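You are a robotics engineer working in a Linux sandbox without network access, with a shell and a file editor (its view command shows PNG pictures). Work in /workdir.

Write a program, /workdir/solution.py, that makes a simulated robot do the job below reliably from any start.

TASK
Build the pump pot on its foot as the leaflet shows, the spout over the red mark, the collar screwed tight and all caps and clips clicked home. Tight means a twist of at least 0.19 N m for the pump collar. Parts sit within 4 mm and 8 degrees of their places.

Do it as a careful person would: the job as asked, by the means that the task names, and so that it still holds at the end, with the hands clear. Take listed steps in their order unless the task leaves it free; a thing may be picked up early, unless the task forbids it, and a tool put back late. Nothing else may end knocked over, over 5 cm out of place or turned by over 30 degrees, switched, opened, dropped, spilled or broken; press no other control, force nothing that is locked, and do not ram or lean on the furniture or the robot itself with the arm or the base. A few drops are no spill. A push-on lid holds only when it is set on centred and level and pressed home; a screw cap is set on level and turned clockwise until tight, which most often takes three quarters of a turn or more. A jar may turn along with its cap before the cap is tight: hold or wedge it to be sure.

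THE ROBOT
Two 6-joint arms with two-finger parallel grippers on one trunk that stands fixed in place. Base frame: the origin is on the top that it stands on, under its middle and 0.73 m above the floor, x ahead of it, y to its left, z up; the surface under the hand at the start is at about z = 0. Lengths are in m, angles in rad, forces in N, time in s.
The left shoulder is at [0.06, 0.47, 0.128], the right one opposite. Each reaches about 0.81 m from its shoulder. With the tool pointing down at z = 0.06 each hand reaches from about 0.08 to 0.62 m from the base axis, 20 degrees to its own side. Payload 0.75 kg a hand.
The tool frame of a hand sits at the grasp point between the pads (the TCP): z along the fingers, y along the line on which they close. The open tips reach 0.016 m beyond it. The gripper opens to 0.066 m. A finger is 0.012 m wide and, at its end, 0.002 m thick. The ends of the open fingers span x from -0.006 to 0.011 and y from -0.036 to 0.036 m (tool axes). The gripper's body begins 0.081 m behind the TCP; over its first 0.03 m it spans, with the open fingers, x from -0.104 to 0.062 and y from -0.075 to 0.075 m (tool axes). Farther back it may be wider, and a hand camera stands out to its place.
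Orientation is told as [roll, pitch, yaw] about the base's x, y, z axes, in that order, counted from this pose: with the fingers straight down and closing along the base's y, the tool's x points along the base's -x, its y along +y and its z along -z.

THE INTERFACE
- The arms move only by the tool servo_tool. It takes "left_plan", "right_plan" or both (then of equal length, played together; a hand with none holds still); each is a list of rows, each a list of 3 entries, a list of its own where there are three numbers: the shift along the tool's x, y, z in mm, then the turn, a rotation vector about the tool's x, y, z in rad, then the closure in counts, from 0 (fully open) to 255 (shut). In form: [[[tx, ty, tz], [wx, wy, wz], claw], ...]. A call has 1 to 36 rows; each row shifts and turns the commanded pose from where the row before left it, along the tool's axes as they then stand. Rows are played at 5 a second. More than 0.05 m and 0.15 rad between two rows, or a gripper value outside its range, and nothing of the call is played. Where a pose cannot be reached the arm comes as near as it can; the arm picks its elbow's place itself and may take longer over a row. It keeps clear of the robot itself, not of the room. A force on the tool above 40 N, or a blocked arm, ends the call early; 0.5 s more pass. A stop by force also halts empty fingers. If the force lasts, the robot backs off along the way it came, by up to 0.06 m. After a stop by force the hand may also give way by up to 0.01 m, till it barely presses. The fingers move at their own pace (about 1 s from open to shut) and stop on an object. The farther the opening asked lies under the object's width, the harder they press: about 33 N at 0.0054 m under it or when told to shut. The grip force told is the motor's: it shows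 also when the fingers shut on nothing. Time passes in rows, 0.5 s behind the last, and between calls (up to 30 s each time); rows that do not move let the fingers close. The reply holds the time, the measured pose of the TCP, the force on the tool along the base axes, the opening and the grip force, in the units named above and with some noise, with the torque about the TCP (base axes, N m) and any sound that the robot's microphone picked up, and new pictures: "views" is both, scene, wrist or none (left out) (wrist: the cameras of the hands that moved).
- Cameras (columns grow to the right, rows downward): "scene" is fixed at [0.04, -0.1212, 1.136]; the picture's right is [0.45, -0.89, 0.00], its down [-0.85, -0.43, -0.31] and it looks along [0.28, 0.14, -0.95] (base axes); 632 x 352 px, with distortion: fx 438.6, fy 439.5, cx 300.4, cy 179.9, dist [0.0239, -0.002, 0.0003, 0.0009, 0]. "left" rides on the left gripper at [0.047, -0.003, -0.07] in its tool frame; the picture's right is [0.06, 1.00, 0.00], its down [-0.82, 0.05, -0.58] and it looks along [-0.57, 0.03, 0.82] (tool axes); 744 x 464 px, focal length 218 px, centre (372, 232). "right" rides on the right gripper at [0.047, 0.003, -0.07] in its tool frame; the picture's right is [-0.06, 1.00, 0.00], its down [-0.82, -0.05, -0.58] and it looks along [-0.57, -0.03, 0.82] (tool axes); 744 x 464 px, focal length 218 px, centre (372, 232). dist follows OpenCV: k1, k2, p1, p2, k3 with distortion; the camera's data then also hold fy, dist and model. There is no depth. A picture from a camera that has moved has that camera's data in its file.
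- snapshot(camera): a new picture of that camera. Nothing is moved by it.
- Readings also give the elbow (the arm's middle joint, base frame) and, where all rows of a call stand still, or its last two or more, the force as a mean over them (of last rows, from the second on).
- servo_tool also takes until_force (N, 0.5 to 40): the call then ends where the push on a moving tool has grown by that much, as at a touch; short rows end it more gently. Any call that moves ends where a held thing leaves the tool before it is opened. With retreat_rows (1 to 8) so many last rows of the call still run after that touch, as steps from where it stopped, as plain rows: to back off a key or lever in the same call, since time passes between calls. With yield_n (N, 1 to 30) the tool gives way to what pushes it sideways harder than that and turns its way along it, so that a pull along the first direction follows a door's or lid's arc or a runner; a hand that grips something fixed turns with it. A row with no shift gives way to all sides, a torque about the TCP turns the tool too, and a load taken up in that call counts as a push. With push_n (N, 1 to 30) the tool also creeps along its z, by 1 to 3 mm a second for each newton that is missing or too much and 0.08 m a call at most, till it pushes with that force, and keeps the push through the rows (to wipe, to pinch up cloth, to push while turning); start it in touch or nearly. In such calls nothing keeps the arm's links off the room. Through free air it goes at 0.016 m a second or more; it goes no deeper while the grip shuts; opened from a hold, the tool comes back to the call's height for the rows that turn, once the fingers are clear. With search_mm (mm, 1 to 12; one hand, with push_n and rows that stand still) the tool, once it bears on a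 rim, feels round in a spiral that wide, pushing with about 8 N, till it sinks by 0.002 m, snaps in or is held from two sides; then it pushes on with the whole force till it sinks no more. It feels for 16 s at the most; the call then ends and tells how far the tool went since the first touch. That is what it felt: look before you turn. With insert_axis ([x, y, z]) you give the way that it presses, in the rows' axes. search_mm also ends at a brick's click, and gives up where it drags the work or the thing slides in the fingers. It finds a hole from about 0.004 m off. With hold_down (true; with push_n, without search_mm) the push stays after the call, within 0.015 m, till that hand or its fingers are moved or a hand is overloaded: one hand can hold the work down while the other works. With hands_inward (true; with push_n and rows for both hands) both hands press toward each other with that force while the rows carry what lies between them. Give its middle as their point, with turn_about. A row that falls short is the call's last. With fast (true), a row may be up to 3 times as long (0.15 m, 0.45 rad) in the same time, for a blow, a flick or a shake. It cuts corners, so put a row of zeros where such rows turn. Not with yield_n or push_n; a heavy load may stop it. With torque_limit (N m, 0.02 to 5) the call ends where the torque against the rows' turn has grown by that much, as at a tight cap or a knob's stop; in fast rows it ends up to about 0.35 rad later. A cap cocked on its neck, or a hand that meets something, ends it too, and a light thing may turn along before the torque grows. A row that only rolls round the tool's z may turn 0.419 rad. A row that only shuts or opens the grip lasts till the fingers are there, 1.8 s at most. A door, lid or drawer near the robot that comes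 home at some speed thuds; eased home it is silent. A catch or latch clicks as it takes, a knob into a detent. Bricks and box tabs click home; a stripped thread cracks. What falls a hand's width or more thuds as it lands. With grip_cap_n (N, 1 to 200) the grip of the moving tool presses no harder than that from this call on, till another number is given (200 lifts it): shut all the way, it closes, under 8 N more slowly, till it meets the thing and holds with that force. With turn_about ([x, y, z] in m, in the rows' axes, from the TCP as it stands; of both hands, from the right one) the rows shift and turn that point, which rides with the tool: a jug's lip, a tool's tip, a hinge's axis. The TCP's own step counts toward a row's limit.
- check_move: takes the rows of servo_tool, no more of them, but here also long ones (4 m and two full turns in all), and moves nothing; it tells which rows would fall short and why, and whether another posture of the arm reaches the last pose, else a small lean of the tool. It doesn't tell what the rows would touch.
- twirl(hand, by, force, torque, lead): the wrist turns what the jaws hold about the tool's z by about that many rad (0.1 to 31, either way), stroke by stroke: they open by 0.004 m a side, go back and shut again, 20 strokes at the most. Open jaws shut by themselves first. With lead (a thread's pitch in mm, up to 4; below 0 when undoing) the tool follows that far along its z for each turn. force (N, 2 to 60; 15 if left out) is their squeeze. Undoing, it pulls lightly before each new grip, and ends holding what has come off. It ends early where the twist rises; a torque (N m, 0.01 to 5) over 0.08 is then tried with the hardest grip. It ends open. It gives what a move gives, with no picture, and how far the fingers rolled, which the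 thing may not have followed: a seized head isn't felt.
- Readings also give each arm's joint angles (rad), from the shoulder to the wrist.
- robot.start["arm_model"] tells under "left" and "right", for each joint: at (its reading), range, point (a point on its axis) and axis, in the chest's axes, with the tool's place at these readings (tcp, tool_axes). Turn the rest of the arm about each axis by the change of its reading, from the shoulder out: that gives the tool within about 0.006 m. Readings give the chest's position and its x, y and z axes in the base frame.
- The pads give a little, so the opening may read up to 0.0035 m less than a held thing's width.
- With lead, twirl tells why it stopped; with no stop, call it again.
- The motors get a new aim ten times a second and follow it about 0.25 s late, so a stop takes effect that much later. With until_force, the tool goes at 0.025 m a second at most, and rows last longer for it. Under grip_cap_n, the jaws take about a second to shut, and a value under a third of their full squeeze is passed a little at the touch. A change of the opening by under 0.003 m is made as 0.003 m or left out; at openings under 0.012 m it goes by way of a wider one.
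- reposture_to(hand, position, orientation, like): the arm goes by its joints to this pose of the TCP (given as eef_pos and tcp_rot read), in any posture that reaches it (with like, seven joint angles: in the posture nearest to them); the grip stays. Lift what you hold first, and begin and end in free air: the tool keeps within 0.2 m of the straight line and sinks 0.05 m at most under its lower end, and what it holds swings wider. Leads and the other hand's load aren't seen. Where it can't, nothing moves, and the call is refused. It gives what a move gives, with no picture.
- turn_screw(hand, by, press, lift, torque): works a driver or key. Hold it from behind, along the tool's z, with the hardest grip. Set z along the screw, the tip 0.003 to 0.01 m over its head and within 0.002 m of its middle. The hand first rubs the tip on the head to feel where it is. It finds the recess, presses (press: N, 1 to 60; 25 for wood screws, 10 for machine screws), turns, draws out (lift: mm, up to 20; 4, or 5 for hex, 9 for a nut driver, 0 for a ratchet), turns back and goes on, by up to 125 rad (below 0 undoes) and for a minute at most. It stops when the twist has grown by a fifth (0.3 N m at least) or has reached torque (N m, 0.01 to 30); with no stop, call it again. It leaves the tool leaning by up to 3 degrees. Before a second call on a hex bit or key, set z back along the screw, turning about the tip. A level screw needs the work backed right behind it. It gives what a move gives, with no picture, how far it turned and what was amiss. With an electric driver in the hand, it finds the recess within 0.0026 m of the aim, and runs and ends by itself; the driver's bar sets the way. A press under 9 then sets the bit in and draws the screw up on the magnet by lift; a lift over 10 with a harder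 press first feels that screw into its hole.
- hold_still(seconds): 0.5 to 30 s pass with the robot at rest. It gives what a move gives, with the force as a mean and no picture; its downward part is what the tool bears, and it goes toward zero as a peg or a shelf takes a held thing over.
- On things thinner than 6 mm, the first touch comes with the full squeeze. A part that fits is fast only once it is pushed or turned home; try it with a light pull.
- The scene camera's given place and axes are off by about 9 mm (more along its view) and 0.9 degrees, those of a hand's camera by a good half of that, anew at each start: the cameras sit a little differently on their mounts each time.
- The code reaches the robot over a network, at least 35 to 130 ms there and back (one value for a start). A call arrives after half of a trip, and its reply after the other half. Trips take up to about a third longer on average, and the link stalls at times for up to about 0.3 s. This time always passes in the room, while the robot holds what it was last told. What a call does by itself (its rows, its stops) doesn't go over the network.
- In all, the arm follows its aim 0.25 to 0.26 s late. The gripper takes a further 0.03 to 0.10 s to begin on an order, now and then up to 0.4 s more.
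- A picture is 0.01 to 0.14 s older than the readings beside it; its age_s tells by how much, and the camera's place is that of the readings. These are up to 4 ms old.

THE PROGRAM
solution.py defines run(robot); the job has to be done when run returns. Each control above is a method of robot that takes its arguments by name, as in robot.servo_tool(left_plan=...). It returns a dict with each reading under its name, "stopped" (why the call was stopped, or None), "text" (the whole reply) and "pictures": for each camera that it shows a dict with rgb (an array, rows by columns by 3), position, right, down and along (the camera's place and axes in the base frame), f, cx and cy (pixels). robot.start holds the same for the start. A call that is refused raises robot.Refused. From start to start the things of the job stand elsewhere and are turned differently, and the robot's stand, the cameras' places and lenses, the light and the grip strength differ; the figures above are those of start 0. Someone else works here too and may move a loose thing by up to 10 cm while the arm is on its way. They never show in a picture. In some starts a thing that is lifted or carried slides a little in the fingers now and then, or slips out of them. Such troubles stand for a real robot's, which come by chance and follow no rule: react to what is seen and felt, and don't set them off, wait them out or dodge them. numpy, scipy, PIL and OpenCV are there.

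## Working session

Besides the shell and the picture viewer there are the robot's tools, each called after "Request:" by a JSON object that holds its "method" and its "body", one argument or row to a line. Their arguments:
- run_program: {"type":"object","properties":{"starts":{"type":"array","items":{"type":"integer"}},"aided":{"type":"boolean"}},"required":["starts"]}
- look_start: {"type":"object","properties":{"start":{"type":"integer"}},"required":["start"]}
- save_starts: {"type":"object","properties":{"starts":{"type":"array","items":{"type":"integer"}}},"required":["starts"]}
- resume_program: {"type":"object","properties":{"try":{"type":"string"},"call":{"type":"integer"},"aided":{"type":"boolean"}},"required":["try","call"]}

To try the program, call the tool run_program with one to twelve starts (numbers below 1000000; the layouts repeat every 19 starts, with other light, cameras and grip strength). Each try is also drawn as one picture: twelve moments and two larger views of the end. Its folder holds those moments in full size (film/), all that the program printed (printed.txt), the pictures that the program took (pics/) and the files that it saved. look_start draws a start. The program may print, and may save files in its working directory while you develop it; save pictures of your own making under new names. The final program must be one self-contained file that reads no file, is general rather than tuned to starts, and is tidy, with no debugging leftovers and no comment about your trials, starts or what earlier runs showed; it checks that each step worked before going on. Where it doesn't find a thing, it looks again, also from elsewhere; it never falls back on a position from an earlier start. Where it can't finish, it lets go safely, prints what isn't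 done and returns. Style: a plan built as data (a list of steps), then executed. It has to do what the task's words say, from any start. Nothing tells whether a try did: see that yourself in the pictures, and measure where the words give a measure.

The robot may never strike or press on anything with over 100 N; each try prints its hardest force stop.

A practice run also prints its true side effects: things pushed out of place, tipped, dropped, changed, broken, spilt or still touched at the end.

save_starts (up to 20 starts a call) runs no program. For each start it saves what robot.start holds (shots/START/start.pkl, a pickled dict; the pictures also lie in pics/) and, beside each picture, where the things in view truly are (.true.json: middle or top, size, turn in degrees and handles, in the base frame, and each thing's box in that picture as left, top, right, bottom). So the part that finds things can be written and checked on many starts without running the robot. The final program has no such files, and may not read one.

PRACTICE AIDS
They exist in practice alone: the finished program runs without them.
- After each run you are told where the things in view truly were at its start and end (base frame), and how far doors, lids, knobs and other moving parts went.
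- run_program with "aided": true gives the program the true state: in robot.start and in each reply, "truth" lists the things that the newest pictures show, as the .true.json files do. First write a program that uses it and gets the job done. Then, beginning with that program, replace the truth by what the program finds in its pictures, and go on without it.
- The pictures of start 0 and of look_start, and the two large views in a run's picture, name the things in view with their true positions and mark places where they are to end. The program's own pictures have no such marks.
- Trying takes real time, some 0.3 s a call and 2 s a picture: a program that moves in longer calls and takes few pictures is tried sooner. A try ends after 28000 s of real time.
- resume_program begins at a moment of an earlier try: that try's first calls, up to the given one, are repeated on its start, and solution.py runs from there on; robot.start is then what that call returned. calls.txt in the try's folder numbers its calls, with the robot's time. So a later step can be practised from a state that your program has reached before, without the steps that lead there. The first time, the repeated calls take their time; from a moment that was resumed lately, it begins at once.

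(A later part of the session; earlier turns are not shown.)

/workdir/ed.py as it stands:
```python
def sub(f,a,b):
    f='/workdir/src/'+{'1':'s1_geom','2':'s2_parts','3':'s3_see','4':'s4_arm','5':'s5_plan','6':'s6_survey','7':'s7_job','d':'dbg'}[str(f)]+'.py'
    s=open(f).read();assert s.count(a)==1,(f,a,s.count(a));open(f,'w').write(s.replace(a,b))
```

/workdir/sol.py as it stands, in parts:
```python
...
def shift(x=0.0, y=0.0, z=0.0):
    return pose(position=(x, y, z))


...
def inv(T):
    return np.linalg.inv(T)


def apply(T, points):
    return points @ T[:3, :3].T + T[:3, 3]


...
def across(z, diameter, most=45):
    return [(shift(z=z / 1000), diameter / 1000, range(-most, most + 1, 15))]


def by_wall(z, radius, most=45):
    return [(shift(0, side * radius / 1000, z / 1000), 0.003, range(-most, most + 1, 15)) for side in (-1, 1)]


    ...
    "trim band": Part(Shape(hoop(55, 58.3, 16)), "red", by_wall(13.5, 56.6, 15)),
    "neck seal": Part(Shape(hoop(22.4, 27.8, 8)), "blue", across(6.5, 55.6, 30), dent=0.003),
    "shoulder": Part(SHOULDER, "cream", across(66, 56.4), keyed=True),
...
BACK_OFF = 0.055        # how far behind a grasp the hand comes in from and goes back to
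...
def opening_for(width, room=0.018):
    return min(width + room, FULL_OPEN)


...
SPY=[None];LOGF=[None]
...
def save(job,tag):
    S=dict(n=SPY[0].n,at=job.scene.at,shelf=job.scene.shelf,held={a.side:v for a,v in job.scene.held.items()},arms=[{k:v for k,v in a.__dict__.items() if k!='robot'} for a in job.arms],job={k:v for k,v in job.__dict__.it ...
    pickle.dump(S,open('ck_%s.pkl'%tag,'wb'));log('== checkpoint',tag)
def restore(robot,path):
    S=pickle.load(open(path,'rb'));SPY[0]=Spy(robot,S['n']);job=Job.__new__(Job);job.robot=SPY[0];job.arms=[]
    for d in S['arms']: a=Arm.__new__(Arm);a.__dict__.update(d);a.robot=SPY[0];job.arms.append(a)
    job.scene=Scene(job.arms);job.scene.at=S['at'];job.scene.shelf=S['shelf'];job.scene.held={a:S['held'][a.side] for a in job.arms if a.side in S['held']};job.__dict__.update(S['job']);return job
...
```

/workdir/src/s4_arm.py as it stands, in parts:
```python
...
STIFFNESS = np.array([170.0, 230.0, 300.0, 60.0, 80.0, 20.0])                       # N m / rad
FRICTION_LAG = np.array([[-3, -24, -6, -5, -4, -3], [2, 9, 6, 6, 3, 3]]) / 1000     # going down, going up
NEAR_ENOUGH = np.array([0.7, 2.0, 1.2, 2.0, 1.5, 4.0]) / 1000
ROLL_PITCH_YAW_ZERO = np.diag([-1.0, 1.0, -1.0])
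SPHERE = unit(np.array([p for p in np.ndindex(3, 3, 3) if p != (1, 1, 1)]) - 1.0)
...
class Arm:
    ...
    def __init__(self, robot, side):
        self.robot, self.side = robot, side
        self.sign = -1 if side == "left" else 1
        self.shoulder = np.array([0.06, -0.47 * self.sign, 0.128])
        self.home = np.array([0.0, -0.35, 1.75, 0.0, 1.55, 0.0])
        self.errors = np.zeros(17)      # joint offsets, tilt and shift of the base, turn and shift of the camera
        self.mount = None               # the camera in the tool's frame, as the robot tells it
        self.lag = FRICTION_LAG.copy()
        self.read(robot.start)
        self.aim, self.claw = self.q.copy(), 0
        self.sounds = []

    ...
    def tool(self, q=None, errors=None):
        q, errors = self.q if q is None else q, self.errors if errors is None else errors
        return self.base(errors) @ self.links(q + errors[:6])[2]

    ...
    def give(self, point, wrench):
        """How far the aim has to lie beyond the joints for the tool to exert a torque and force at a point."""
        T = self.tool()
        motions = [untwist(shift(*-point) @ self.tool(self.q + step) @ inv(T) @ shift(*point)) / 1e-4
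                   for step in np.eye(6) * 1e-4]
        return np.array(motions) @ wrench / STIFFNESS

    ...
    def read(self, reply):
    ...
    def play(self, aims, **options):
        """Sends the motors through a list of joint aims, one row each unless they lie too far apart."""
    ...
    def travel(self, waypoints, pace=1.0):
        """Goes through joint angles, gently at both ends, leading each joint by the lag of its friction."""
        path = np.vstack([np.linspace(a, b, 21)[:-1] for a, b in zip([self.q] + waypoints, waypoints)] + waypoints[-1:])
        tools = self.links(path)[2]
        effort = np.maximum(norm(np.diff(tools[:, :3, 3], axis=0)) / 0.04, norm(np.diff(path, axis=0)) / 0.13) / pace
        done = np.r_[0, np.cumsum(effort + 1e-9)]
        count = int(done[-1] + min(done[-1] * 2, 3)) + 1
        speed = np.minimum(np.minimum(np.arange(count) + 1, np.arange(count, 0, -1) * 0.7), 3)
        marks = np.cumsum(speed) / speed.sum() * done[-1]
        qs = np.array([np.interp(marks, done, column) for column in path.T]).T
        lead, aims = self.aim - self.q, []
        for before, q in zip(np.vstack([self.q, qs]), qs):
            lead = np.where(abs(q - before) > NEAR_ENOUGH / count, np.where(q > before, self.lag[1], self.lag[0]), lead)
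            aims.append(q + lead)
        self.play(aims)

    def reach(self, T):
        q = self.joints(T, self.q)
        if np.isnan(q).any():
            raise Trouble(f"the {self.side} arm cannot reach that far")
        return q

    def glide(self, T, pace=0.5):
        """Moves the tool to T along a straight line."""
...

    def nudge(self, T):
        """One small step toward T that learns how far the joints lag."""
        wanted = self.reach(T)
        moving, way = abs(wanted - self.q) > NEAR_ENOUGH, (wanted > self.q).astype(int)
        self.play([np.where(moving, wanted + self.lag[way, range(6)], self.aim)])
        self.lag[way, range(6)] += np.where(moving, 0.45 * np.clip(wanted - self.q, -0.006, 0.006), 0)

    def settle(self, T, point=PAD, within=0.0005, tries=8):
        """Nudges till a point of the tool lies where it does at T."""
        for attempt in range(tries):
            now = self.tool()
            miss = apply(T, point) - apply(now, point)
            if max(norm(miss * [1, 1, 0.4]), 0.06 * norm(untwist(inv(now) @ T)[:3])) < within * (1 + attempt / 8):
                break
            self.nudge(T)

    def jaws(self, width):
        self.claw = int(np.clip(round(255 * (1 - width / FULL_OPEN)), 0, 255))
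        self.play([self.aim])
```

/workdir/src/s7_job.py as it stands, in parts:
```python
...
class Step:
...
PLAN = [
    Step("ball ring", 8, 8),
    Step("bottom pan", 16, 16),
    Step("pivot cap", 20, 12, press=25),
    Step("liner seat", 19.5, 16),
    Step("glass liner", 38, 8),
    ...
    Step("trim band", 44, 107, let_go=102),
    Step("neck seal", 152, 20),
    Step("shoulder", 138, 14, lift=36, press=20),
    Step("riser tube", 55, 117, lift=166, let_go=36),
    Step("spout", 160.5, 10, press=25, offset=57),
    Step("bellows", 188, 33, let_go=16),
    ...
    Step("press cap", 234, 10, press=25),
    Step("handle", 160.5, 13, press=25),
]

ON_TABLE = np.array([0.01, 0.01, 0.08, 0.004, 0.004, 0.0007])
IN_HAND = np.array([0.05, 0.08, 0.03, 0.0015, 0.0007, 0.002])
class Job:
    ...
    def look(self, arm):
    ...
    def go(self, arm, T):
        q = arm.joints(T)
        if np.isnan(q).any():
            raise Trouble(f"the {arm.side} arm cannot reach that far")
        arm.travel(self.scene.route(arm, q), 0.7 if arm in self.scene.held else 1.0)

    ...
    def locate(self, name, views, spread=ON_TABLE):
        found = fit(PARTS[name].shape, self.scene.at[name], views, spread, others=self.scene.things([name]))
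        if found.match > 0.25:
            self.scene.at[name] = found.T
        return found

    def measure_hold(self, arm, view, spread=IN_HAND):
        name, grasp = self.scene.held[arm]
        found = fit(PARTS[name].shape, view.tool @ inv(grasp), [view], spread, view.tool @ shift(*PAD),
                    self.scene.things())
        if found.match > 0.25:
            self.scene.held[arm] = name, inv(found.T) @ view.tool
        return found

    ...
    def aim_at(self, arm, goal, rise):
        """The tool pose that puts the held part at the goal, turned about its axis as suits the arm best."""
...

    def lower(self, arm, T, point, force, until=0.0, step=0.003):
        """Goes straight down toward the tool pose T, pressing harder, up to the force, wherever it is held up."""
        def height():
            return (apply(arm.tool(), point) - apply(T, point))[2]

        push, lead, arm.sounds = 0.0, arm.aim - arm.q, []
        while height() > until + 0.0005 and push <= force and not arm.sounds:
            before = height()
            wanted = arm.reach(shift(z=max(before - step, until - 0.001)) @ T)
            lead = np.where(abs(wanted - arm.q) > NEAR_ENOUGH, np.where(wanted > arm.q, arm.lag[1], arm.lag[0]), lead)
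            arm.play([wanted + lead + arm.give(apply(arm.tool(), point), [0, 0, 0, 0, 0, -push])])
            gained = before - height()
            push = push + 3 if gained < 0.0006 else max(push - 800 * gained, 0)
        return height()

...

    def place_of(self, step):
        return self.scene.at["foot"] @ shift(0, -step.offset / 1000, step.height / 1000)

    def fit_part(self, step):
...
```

```bash
cd /workdir; python - <<'E'
from ed import sub
sub(4,'''FRICTION_LAG = np.array([[-3, -24, -6, -5, -4, -3], [2, 9, 6, 6, 3, 3]]) / 1000     # going down, going up
NEAR_ENOUGH = np.array([0.7, 2.0, 1.2, 2.0, 1.5, 4.0]) / 1000
''','''FRICTION = np.array([1.5, 16, 5.5, 1.5, 5, 2]) / 1000       # how far a moving joint lags behind its aim
SAG = np.array([0, -5, 0, 2, 0, 0]) / 1000
NEAR_ENOUGH = np.array([1.5, 4, 3, 3, 3, 4]) / 1000
''')
sub(4,"        self.lag = FRICTION_LAG.copy()\n","        self.sag, self.way = SAG.copy(), np.zeros(6)\n")
sub(4,'''        lead, aims = self.aim - self.q, []
        for before, q in zip(np.vstack([self.q, qs]), qs):
            lead = np.where(abs(q - before) > NEAR_ENOUGH / count, np.where(q > before, self.lag[1], self.lag[0]), lead)
            aims.append(q + lead)
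        self.play(aims)
''','''        aims = []
        for before, q in zip(np.vstack([self.q, qs]), qs):
            self.way = np.where(abs(q - before) > NEAR_ENOUGH / count, np.sign(q - before), self.way)
            aims.append(q + self.sag + self.way * FRICTION)
        self.play(aims)
        self.learn(qs[-1], 0.4)

    def learn(self, wanted, gain):
        self.sag = np.clip(self.sag + gain * np.clip(wanted - self.q, -0.008, 0.008), SAG - 0.02, SAG + 0.02)
''')
s=open('src/s4_arm.py').read();i=s.index("    def nudge");j=s.index("    def settle")
s=s[:i]+'''    def nudge(self, T, gain=0.5, beyond=0.0):
        """One small step toward T; in free air it learns how the joints sag."""
        wanted = self.reach(T)
        moving = abs(wanted - self.q) > NEAR_ENOUGH
        self.way = np.where(moving, np.sign(wanted - self.q), self.way)
        self.play([wanted + self.sag + self.way * FRICTION + beyond])
        self.learn(wanted, gain * (moving | (FRICTION < 0.003)))

'''+s[j:]
open('src/s4_arm.py','w').write(s)
s=open('src/s7_job.py').read();i=s.index("    def lower");j=s.index("    def place_of")
s=s[:i]+'''    def lower(self, arm, T, point, force, until, entry):
        """Goes straight down toward the tool pose T, pressing harder, up to the force, wherever it is held up."""
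        def height():
            return (apply(arm.tool(), point) - apply(T, point))[2]

        push, arm.sounds = 0.0, []
        while height() > until + 0.0007 and push < force and not arm.sounds:
            before = height()
            wanted = max(before - 0.003, until - 0.0005)
            arm.nudge(shift(z=wanted) @ T, 0.35 * (wanted > entry),
                      arm.give(apply(arm.tool(), point), [0, 0, 0, 0, 0, -push]))
            gained = before - height()
            push = push + 3 if gained < 0.0006 else max(push - 800 * gained, 0)
        return height()

    def set_down(self, arm, goal, entry, lift, let_go=0.0, press=0.0):
        scene = self.scene
        name = scene.held[arm][0]
        goal = self.aim_at(arm, shift(z=let_go) @ goal, lift - let_go + 0.015)
        entry -= let_go
        self.go(arm, shift(z=lift - let_go + 0.015) @ goal @ scene.held[arm][1])
        self.measure_hold(arm, self.look(arm), IN_HAND / 2)
        point = inv(scene.held[arm][1])[:3, 3]
        for aside in SEARCH:
            T = shift(*aside) @ goal @ scene.held[arm][1]
            arm.glide(shift(z=entry + 0.008) @ T, 0.25)
            arm.settle(shift(z=entry + 0.005) @ T, point, 0.0007, 4)
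            left = self.lower(arm, T, point, 5, 0.0 if let_go else -0.01, entry)
            if left < max(entry - 0.004, 0.003) or arm.sounds:
                break
        if press and not arm.sounds:
            self.lower(arm, T, point, press, -0.01, 1)
        arm.nudge(arm.tool(), 0)
        arm.jaws(opening_for(arm.width, 0.008))
        scene.at[name] = shift(z=-let_go) @ goal
        del scene.held[arm]
        arm.glide(arm.tool() @ shift(z=-BACK_OFF), 0.3)
        return self.locate(name, [self.look(arm)], [0.04, 0.04, 0.04, 0.002, 0.002, 0.003])

'''+s[j:]
s=s.replace("ON_TABLE =","""SEARCH = [(0, 0)] + [(r * np.cos(a), r * np.sin(a)) for r, count in ((0.0013, 5), (0.0026, 8))
                     for a in np.arange(count) * 2 * np.pi * 3 / count]
ON_TABLE =""")
open('src/s7_job.py','w').write(s)
sub(2,'across(6.5, 55.6, 30), dent=0.003)','by_wall(7.2, 25.1, 15))')
sub(7,'''Step("neck seal", 152, 20),
    Step("shoulder", 138, 14, lift=36, press=20),''','''Step("neck seal", 152, 20, let_go=18.5),
    Step("shoulder", 141, 10, lift=36, press=20),''')
sub(7,'"spout", 160.5','"spout", 163.5');sub(7,'"handle", 160.5','"handle", 163.5')
sub('d',"a.robot=SPY[0];job.arms.append(a)","a.robot=SPY[0];job.arms.append(a);a.__dict__.setdefault('sag',SAG.copy());a.__dict__.setdefault('way',np.zeros(6))")
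E
cat > m1.py <<'E'
def run(robot):
    job=restore(robot,'/workdir/runs/014_start1/ck_7.pkl')
    job.scene.at['trim band']=job.place_of(PLAN[6])
    for k,step in list(enumerate(PLAN))[7:10]:
        job.fit_part(step);save(job,k+1)
E
./mk m1.py
```

```text
(no output)
```

Request:
{"method": "resume_program", "body": {
  "try": "014_start1",
  "call": 276,
  "aided": true
}}

```text
start 1: the program crashed; ended at 379 s after 14 calls; force stops 0; side effects: pp seal is still touched; picture: runs/018_start1/film.png
truly, at the start (base frame, m): turntable foot middle [0.312, 0.067, 0.016], turned -81.0 degrees; ball ring middle [0.159, 0.042, 0.004], turned 76.0 degrees; bottom pan middle [0.146, 0.313, 0.014], turned 157.0 degrees; liner seat middle [0.18, 0.169, 0.012], turned -67.0 degrees; wide glass liner middle [0.363, 0.23, 0.067], turned 179.0 degrees; trim band middle [0.22, 0.516, 0.008], turned 157.0 degrees; neck seal middle [0.166, -0.097, 0.004], turned -69.0 degrees; riser tube middle [0.48, -0.088, 0.017], turned -19.0 degrees; pump bellows middle [0.413, -0.241, 0.014], turned 139.0 degrees; pump spring middle [0.368, -0.056, 0.014], turned 47.0 degrees; push plate middle [0.32, -0.232, 0.014], turned -126.0 degrees; pivot cap middle [0.287, 0.368, 0.008], turned -79.0 degrees; steel jacket middle [0.409, 0.377, 0.054], turned 125.0 degrees; pot shoulder middle [0.229, -0.375, 0.041], turned 137.0 degrees; pouring spout middle [0.07, -0.072, 0.007], turned 136.0 degrees; pump collar middle [0.253, -0.111, 0.011], turned -91.0 degrees
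truly, at the end (base frame, m): turntable foot middle [0.312, 0.067, 0.016], turned -81.0 degrees; bottom pan middle [0.318, 0.067, 0.03], turned 158.0 degrees; wide glass liner middle [0.318, 0.067, 0.105], turned 159.0 degrees; trim band middle [0.221, 0.525, 0.008], turned 162.0 degrees; neck seal middle [0.318, 0.067, 0.181], turned -51.0 degrees; riser tube middle [0.48, -0.088, 0.017], turned -19.0 degrees; pump bellows middle [0.413, -0.241, 0.014], turned 139.0 degrees; pump spring middle [0.368, -0.056, 0.014], turned 47.0 degrees; push plate middle [0.32, -0.232, 0.014], turned -126.0 degrees; steel jacket middle [0.318, 0.067, 0.086], turned 144.0 degrees; pot shoulder middle [0.229, -0.375, 0.041], turned 137.0 degrees; pouring spout middle [0.07, -0.072, 0.007], turned 136.0 degrees; pump collar middle [0.253, -0.111, 0.011], turned -91.0 degrees; press cap middle [0.513, -0.413, 0.007], turned -100.0 degrees; carrying handle middle [0.472, 0.099, 0.072], turned -76.0 degrees; handle rest middle [0.472, 0.099, 0.018], turned -76.0 degrees
Traceback (most recent call last):
  File "solution.py", line 1106, in run
    job.fit_part(step);save(job,k+1)
    ~~~~~~~~~~~~^^^^^^
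  File "solution.py", line 1012, in fit_part
    return self.set_down(hold.arm, goal, entry, lift, let_go, step.press)
           ~~~~~~~~~~~~~^^^^^^^^^^^^^^^^^^^^^^^^^^^^^^^^^^^^^^^^^^^^^^^^^
  File "solution.py", line 989, in set_down
    arm.settle(shift(z=entry + 0.005) @ T, point, 0.0007, 4)
    ~~~~~~~~~~^^^^^^^^^^^^^^^^^^^^^^^^^^^^^^^^^^^^^^^^^^^^^^
  File "solution.py", line 1062, in g
    r=f(*a,**k);log(name,show(r,*a,**k));return r
                         ~~~~^^^^^^^^^^
TypeError: <lambda>() takes from 3 to 4 positional arguments but 6 were given
```

```bash
cd /workdir && ls && wc -l src/*.py && cat m1.py
```

```text
arm0.py
arm1.py
ba1.py
ba2.py
base.py
cal1.py
dev.py
ed.py
ex0.py
ex1.py
ex2.py
ex3.py
ex3b.py
ex4.py
ex5.py
leafposes.py
log.txt
m1.py
mk
pf.py
pics
plan1.py
plan_leaf.py
plot.py
rect.py
runs
sh.py
shapes1.py
shapes2.py
shots
sol.py
solution.py
src
start0
t.py
t2.py
t3.py
t4.py
t5.py
t6.py
v
vis1.py
vw.py
   88 src/dbg.py
  199 src/s1_geom.py
  105 src/s2_parts.py
  159 src/s3_see.py
  191 src/s4_arm.py
  187 src/s5_plan.py
  172 src/s7_job.py
 1101 total
def run(robot):
    job=restore(robot,'/workdir/runs/014_start1/ck_7.pkl')
    job.scene.at['trim band']=job.place_of(PLAN[6])
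    for k,step in list(enumerate(PLAN))[7:10]:
        job.fit_part(step);save(job,k+1)
```

```bash
cd /workdir && cat src/s1*.py src/s2*.py
```

```text
"""Builds the pump pot on its foot, in the order of the leaflet.

The arms first look over the table; the parts that they see also calibrate the arms and their cameras.
Then the steps of PLAN are carried out: each part is found, taken, measured in the hand, set in its place
and checked there. Poses are 4 x 4 matrices in the base frame; lengths are in m, those of shapes in mm.
"""
from dataclasses import dataclass, field

import cv2
import numpy as np
from scipy.spatial import ConvexHull
from scipy.spatial.transform import Rotation

UP = np.array([0.0, 0.0, 1.0])
X, Y, Z = 0, 1, 2
RANDOM = np.random.default_rng(0)


class Trouble(Exception):
    """Something did not go as meant."""


# ---------------------------------------------------------------- geometry

def norm(v):
    return np.sqrt((v * v).sum(-1))


def unit(v):
    return v / np.maximum(norm(v), 1e-12)[..., None]


def pose(rotation=np.eye(3), position=(0, 0, 0)):
    T = np.eye(4)
    T[:3, :3], T[:3, 3] = rotation, position
    return T


def shift(x=0.0, y=0.0, z=0.0):
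    return pose(position=(x, y, z))


def turn(axis, angle):
    """The turn about one of the axes X, Y, Z; an array of angles gives an array of poses."""
    i, j = (axis + 1) % 3, (axis + 2) % 3
    T = np.zeros(np.shape(angle) + (4, 4))
    T[..., axis, axis] = T[..., 3, 3] = 1
    T[..., i, i] = T[..., j, j] = np.cos(angle)
    T[..., j, i] = np.sin(angle)
    T[..., i, j] = -T[..., j, i]
    return T


def inv(T):
    return np.linalg.inv(T)


def apply(T, points):
    return points @ T[:3, :3].T + T[:3, 3]


def twist(x):
    """The pose of a rotation vector and a shift, given as six numbers."""
    return pose(Rotation.from_rotvec(x[:3]).as_matrix(), x[3:])


def untwist(T):
    return np.r_[Rotation.from_matrix(T[:3, :3]).as_rotvec(), T[:3, 3]]


def tilt_of(T):
    return np.arccos(np.clip(T[2, 2], -1, 1))


def yaw_of(T):
    return np.arctan2(T[1, 0] - T[0, 1], T[0, 0] + T[1, 1])


def wrap(angle):
    return (angle + np.pi) % (2 * np.pi) - np.pi


# ---------------------------------------------------------------- shapes

def box(x0, x1, y0, y1, z0, z1):
    return [(x, y, z) for x in (x0, x1) for y in (y0, y1) for z in (z0, z1)]


def prism(outline, half_width):
    return [(x, y, z) for x in (-half_width, half_width) for y, z in outline]


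class Shape:
    """A profile of (r, z) points, anticlockwise, turned about z, and convex blocks given by their corners."""

    def __init__(self, profile=(), blocks=()):
        self.profile = np.array(profile, float).reshape(-1, 2) / 1000
        self.sides = np.roll(self.profile, -1, 0) - self.profile
        self.normals = unit(self.sides[:, ::-1] * [1, -1])
        self.blocks = [np.array(corners, float) / 1000 for corners in blocks]
        self.planes, self.lines = [], []
        for corners in self.blocks:
            hull = ConvexHull(corners)
            self.planes.append(np.unique(hull.equations.round(6), axis=0))
            for face, neighbours in enumerate(hull.neighbors):
                for k, other in enumerate(neighbours):
                    n0, n1 = hull.equations[[face, other], :3]
                    if other > face and n0 @ n1 < 0.99:
                        self.lines.append((*corners[np.delete(hull.simplices[face], k)], n0, n1))
        self.points = np.vstack(self.blocks + [self.wire(0.022)])
        self.low, self.high = self.points.min(0), self.points.max(0)
        self.middle = (self.low + self.high) / 2
        self.radius = norm(self.points - self.middle).max()

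    def wire(self, step):
        """Points spread over the turned surface and along the edges of the blocks."""
        points = [np.linspace(a, b, int(norm(b - a) / step) + 2) for a, b, _, _ in self.lines]
        for start, side in zip(self.profile, self.sides):
            for r, z in np.linspace(start, start + side, int(norm(side) / step) + 1, endpoint=False):
                angles = np.linspace(0, 2 * np.pi, 4 * int(1.6 * r / step + 1.6), endpoint=False)
                points.append(np.c_[r * np.cos(angles), r * np.sin(angles), z + 0 * angles])
        return np.vstack(points)

    def distance(self, points):
        """How far the points lie outside the shape."""
        nearest = np.full(len(points), np.inf)
        if len(self.profile):
            r = np.hypot(points[:, :1], points[:, 1:2]) - self.profile[:, 0]
            z = points[:, 2:] - self.profile[:, 1]
            dr, dz = self.sides.T
            along = np.clip((r * dr + z * dz) / (dr * dr + dz * dz), 0, 1)
            crossed = ((z < 0) != (z < dz)) & ((r * dz < z * dr) == (dz > 0))
            nearest = np.hypot(r - along * dr, z - along * dz).min(1) * (1 - 2 * (crossed.sum(1) % 2))
        for planes in self.planes:
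            beyond = points @ planes[:, :3].T + planes[:, 3]
            nearest = np.minimum(nearest, beyond.max(1))
        return nearest

    def hides(self, eye, points):
        """Which of the points the shape hides from the eye."""
        rays = points - eye
        hidden = np.zeros(len(points), bool)
        if len(self.profile):
            a, b = self.normals.T
            c = (self.normals * self.profile).sum(1) - b * eye[2]
            e = b * rays[:, 2:]
            square = a * a * (rays[:, :2] ** 2).sum(1)[:, None] - e * e
            square = np.where(abs(square) < 1e-16, 1e-16, square)
            linear = a * a * (rays[:, :2] @ eye[:2])[:, None] + c * e
            root = linear ** 2 - square * (a * a * (eye[:2] @ eye[:2]) - c * c)
            for sign in (-1, 1):
                t = (sign * np.sqrt(np.maximum(root, 0)) - linear) / square
                r = np.hypot(eye[0] + t * rays[:, :1], eye[1] + t * rays[:, 1:2]) - self.profile[:, 0]
                z = eye[2] + t * rays[:, 2:] - self.profile[:, 1]
                along = (r * self.sides[:, 0] + z * self.sides[:, 1]) / (self.sides ** 2).sum(1)
                on_side = (root > -1e-16) & (along >= 0) & (along <= 1) & (abs(r * a + z * b) < 1e-5)
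                hidden |= (on_side & (t > 0) & (t < 1)).any(1)
        for planes in self.planes:
            slope = rays @ planes[:, :3].T
            t = -(planes[:, :3] @ eye + planes[:, 3]) / np.where(abs(slope) < 1e-12, 1e-12, slope)
            hidden |= np.where(slope < 0, t, 0).max(1, initial=0) < np.where(slope >= 0, t, 1).min(1, initial=1)
        return hidden

    def edges(self, eye, step):
        """Points on the edges that the eye sees, their tangents and normals, and which lie on the outline."""
        found = []

        def add(points, *vectors):
            found.append([points] + [np.broadcast_to(v, points.shape) for v in vectors])

        def shares(length):
            count = int(length / step + 0.6)
            return (np.arange(count)[:, None] + 0.5) / max(count, 1)

        away, bearing = np.hypot(eye[0], eye[1]), np.arctan2(eye[1], eye[0])
        for i, (r, z) in enumerate(self.profile):
            n0, n1, side = self.normals[i - 1], self.normals[i], self.sides[i]
            if r > 0:
                angles = bearing + np.linspace(0, 2 * np.pi, int(2 * np.pi * r / step) + 6, endpoint=False)
                out = np.c_[np.cos(angles), np.sin(angles), 0 * angles]
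                add(out * r + UP * z, out[:, [1, 0, 2]] * [-1, 1, 0], out * n0[0] + UP * n0[1],
                    out * n1[0] + UP * n1[1])
            grazing = n1[0] * r - n1[1] * (eye[2] - z)
            if abs(grazing) < abs(n1[0]) * away and r + side[0] / 2 > 0:
                line = self.profile[i] + shares(norm(side)) * side
                for sign in (-1, 1):
                    angle = bearing + sign * np.arccos(grazing / n1[0] / away)
                    out = np.array([np.cos(angle), np.sin(angle), 0])
                    normal, lean = out * n1[0] + UP * n1[1], unit(eye - out * r - UP * z) * 0.3
                    add(line[:, :1] * out + line[:, 1:] * UP, unit(out * side[0] + UP * side[1]),
                        normal + lean, normal - lean)
        for a, b, n0, n1 in self.lines:
            add(a + shares(norm(b - a)) * (b - a), unit(b - a), n0, n1)
        points, tangents, n0, n1 = (np.concatenate(column) for column in zip(*found))
        facing0, facing1 = ((n * (eye - points)).sum(1) > 0 for n in (n0, n1))
        normals, outline = unit(n0 + n1), facing0 != facing1
        keep = outline | (facing0 & ((n0 * n1).sum(1) < 0.85))
        keep[keep] = ~self.hides(eye, points[keep] + normals[keep] * 2e-4)
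        return points[keep], tangents[keep], normals[keep], outline[keep]


# ---------------------------------------------------------------- the parts

PAD = np.array([0.003, 0.0, 0.012])     # the point of the tool, just behind the fingertips, that a pinch is made at
FULL_OPEN = 0.0659


@dataclass
class Part:
    """A thing on the table. It stands on z = 0 of its own frame as it will stand in the pot."""
    shape: Shape
    colour: str
    pinches: tuple = ()     # (pose in the part with y along the closing line, width, pitches about that line)
    spins: int = 24         # in how many directions about its z it can be pinched
    keyed: bool = False     # whether its turn about z matters in the pot
    dent: float = 1.0       # how far under its width the fingers are shut; little for what is soft
    rests: tuple = (np.eye(4),)     # the poses in which it can lie on the table
    flip: np.ndarray = None         # the turn, end for end, after which it is the same

    def __post_init__(self):
        spun = turn(Z, np.arange(self.spins) * 2 * np.pi / self.spins)
        kinds = [(at, width, pitch) for at, width, pitches in self.pinches for pitch in np.radians(pitches)]
        self.grasps = np.array([spun @ at @ turn(Y, np.pi + pitch) @ shift(*-PAD) for at, _, pitch in kinds])
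        self.widths = np.array([width for _, width, _ in kinds])
        self.pitches = np.array([pitch for _, _, pitch in kinds])


def across(z, diameter, most=45):
    return [(shift(z=z / 1000), diameter / 1000, range(-most, most + 1, 15))]


def by_wall(z, radius, most=45):
    return [(shift(0, side * radius / 1000, z / 1000), 0.003, range(-most, most + 1, 15)) for side in (-1, 1)]


def hoop(inner, outer, height):
    return [(inner, 0), (outer - 0.7, 0), (outer, 0.9), (outer, height - 1), (outer - 0.8, height), (inner, height)]


def lying(height, lean, along):
    """The pose of a part whose z leans by so many degrees, with the point so far along it at that height."""
    return shift(z=height / 1000) @ turn(Y, np.radians(lean)) @ shift(z=-along / 1000)


def mirrored(*blocks):
    return [[(side * x, y, z) for x, y, z in block] for block in blocks for side in (-1, 1)]


FOOT = Shape([(0, 0), (60, 0), (60, 6.5), (59.2, 7.6), (12, 7.6), (12, 13), (10.5, 14.5), (4.9, 14.5), (4.9, 29.7),
              (3.5, 31.5), (0, 31.5)], [[(x, y, z) for x, y in ((-11, -58), (11, -58), (0, -72)) for z in (0, 8)]])
PAN = Shape([(5.5, 0), (57.3, 0), (58, 1), (58, 27), (57.3, 28), (56, 28), (54.7, 26.5), (54.7, 4), (5.5, 4)])
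LINER = Shape([(0, 0), (20.9, 0), (32.6, 8.4), (40.9, 17.6), (43.8, 29.4), (43.8, 86), (40.9, 98.6), (33.8, 108.6),
               (21, 113.4), (21, 133.7), (17.1, 133.7), (17.1, 108.6), (0, 108.6)])
SHOULDER = Shape([(55, 0), (58, 0), (58, 19.3), (56.4, 22.5), (28.2, 22.5), (28.2, 82.2), (25.9, 82.2), (25.9, 22.5),
                  (21.2, 22.5), (21.2, 19.5), (55, 19.5)],
                 mirrored(box(7.8, 10.7, -52.4, -31.1, 22.5, 31.2), box(35.7, 39, -10.5, 10.5, 22.5, 34.8),
                          box(49.1, 52.4, -10.5, 10.5, 22.5, 34.8), box(39, 49.1, 7.8, 10.5, 22.5, 34.8),
                          box(39, 49.1, -10.5, -7.8, 22.5, 34.8)))
RISER = Shape([(0, 0), (4, 0), (4, 104.7), (12.7, 104.7), (16, 108.1), (16, 119.1), (23.3, 119.1), (23.3, 132.2),
               (22.4, 133), (0, 133)])
SPOUT = Shape(blocks=[prism([(26.7, 0), (26.7, 18.5), (-12, 18.5), (-26.7, 7.1), (-26.7, 0)], 6.7)])
BELLOWS = Shape([(11.9, 0), (23, 0), (24.5, 1.5), (24.5, 25.5), (23.6, 27.7), (13.4, 27.7), (11.9, 26)])
PLATE = Shape([(0, 0), (24.7, 0), (24.7, 3.7), (15, 3.7), (15, 26.1), (13.5, 27.7), (0, 27.7)])
COLLAR = Shape([(29, 0), (31.9, 0), (31.9, 8.7), (27.9, 11.2), (27.9, 21.3), (15.6, 21.3), (15.6, 19), (26, 19),
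                (29, 9)])
PRESS_CAP = Shape([(0, 0), (20.9, 0), (20.9, 11.4), (18.4, 13.7), (0, 13.7)])
HANDLE = Shape(blocks=mirrored(box(39.4, 48.9, -6.1, 6.1, 0, 115.6))
               + [prism([(-6.1, 115.6), (6.1, 115.6), (6.1, 126), (4.1, 128), (-4.1, 128), (-6.1, 126)], 48.9)])
HOLDER = Shape(blocks=[box(-57.9, 57.9, -19.8, 19.8, 0, 7)]
               + mirrored(box(30.3, 57.9, 8.3, 17.7, 7, 33), box(30.3, 57.9, -17.7, -8.3, 7, 33)))
STAND = Shape([(0, 0), (35.6, 0), (35.6, 7.5), (34.6, 8.5), (11, 8.5), (11, 68.3), (10, 69.3), (6.6, 69.3),
               (4.6, 67.3), (4.6, 8.5), (0, 8.5)])

SPOUT_PINCHES = [(shift(0, y, 0.0145) @ turn(Z, side * np.pi / 2), 0.0134, range(-45, 46, 15))
                 for y in (0.0, -0.008) for side in (-1, 1)]
SPOUT_PINCHES += [(turn(Z, half) @ shift(0.0038 * np.sin(np.radians(pitch)), 0, 0.0048 + 0.0038 * np.cos(np.radians(pitch))),
                   0.0534, [pitch]) for half in (0, np.pi) for pitch in (-60, -52, -45, -38, -30, 30, 38, 45, 52, 60)]
SPOUT_PINCHES += [(shift(0, 0.004, 0.0092) @ turn(Y, side * np.pi / 2) @ turn(Z, half * np.pi / 2), 0.0185, range(-45, 46, 15))
                  for side in (-1, 1) for half in (-1, 1)]

PARTS = {
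    "foot": Part(FOOT, "black", keyed=True),
    "ball ring": Part(Shape(hoop(12.6, 28, 8)), "yellow", across(6.5, 56, 30)),
    "bottom pan": Part(PAN, "cream", by_wall(14, 56.1, 30)),
    "pivot cap": Part(Shape(hoop(0, 9, 16)), "gold", across(9, 18)),
    "liner seat": Part(Shape([(9.7, 0), (29, 0), (29, 22.8), (9.7, 17.8)]), "orange", across(14, 58), dent=0.0035),
    "glass liner": Part(LINER, "metal", across(121, 42)),
    "steel jacket": Part(Shape([(51.3, 0), (54, 0), (54, 130), (51.3, 130)]), "metal", by_wall(116, 52.7, 60),
                         rests=(np.eye(4), lying(54, 90, 65)), flip=shift(z=0.13) @ turn(X, np.pi)),
    "trim band": Part(Shape(hoop(55, 58.3, 16)), "red", by_wall(13.5, 56.6, 15)),
    "neck seal": Part(Shape(hoop(22.4, 27.8, 8)), "blue", by_wall(7.2, 25.1, 15)),
    "shoulder": Part(SHOULDER, "cream", across(66, 56.4), keyed=True),
    "riser tube": Part(RISER, "black", across(127, 46.6, 90), rests=(lying(13.6, 80.8, 67),)),
    "spout": Part(SPOUT, "black", SPOUT_PINCHES, spins=1, keyed=True,
                  rests=(np.eye(4), lying(6.7, 90, 9), lying(6.7, -90, 9))),
    "bellows": Part(BELLOWS, "white", across(23, 49), dent=0.003),
    "spring": Part(Shape(hoop(9, 11, 27)), "metal", across(21, 22)),
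    "push plate": Part(PLATE, "tan", across(20, 30)),
    "collar": Part(COLLAR, "black", across(16.5, 56, 30)),
    "press cap": Part(PRESS_CAP, "red", across(7.5, 41.8)),
    "handle": Part(HANDLE, "black", across(121, 12.2, 60), spins=2),
    "handle holder": Part(HOLDER, "tan", keyed=True),
    "riser stand": Part(STAND, "metal"),
}
```

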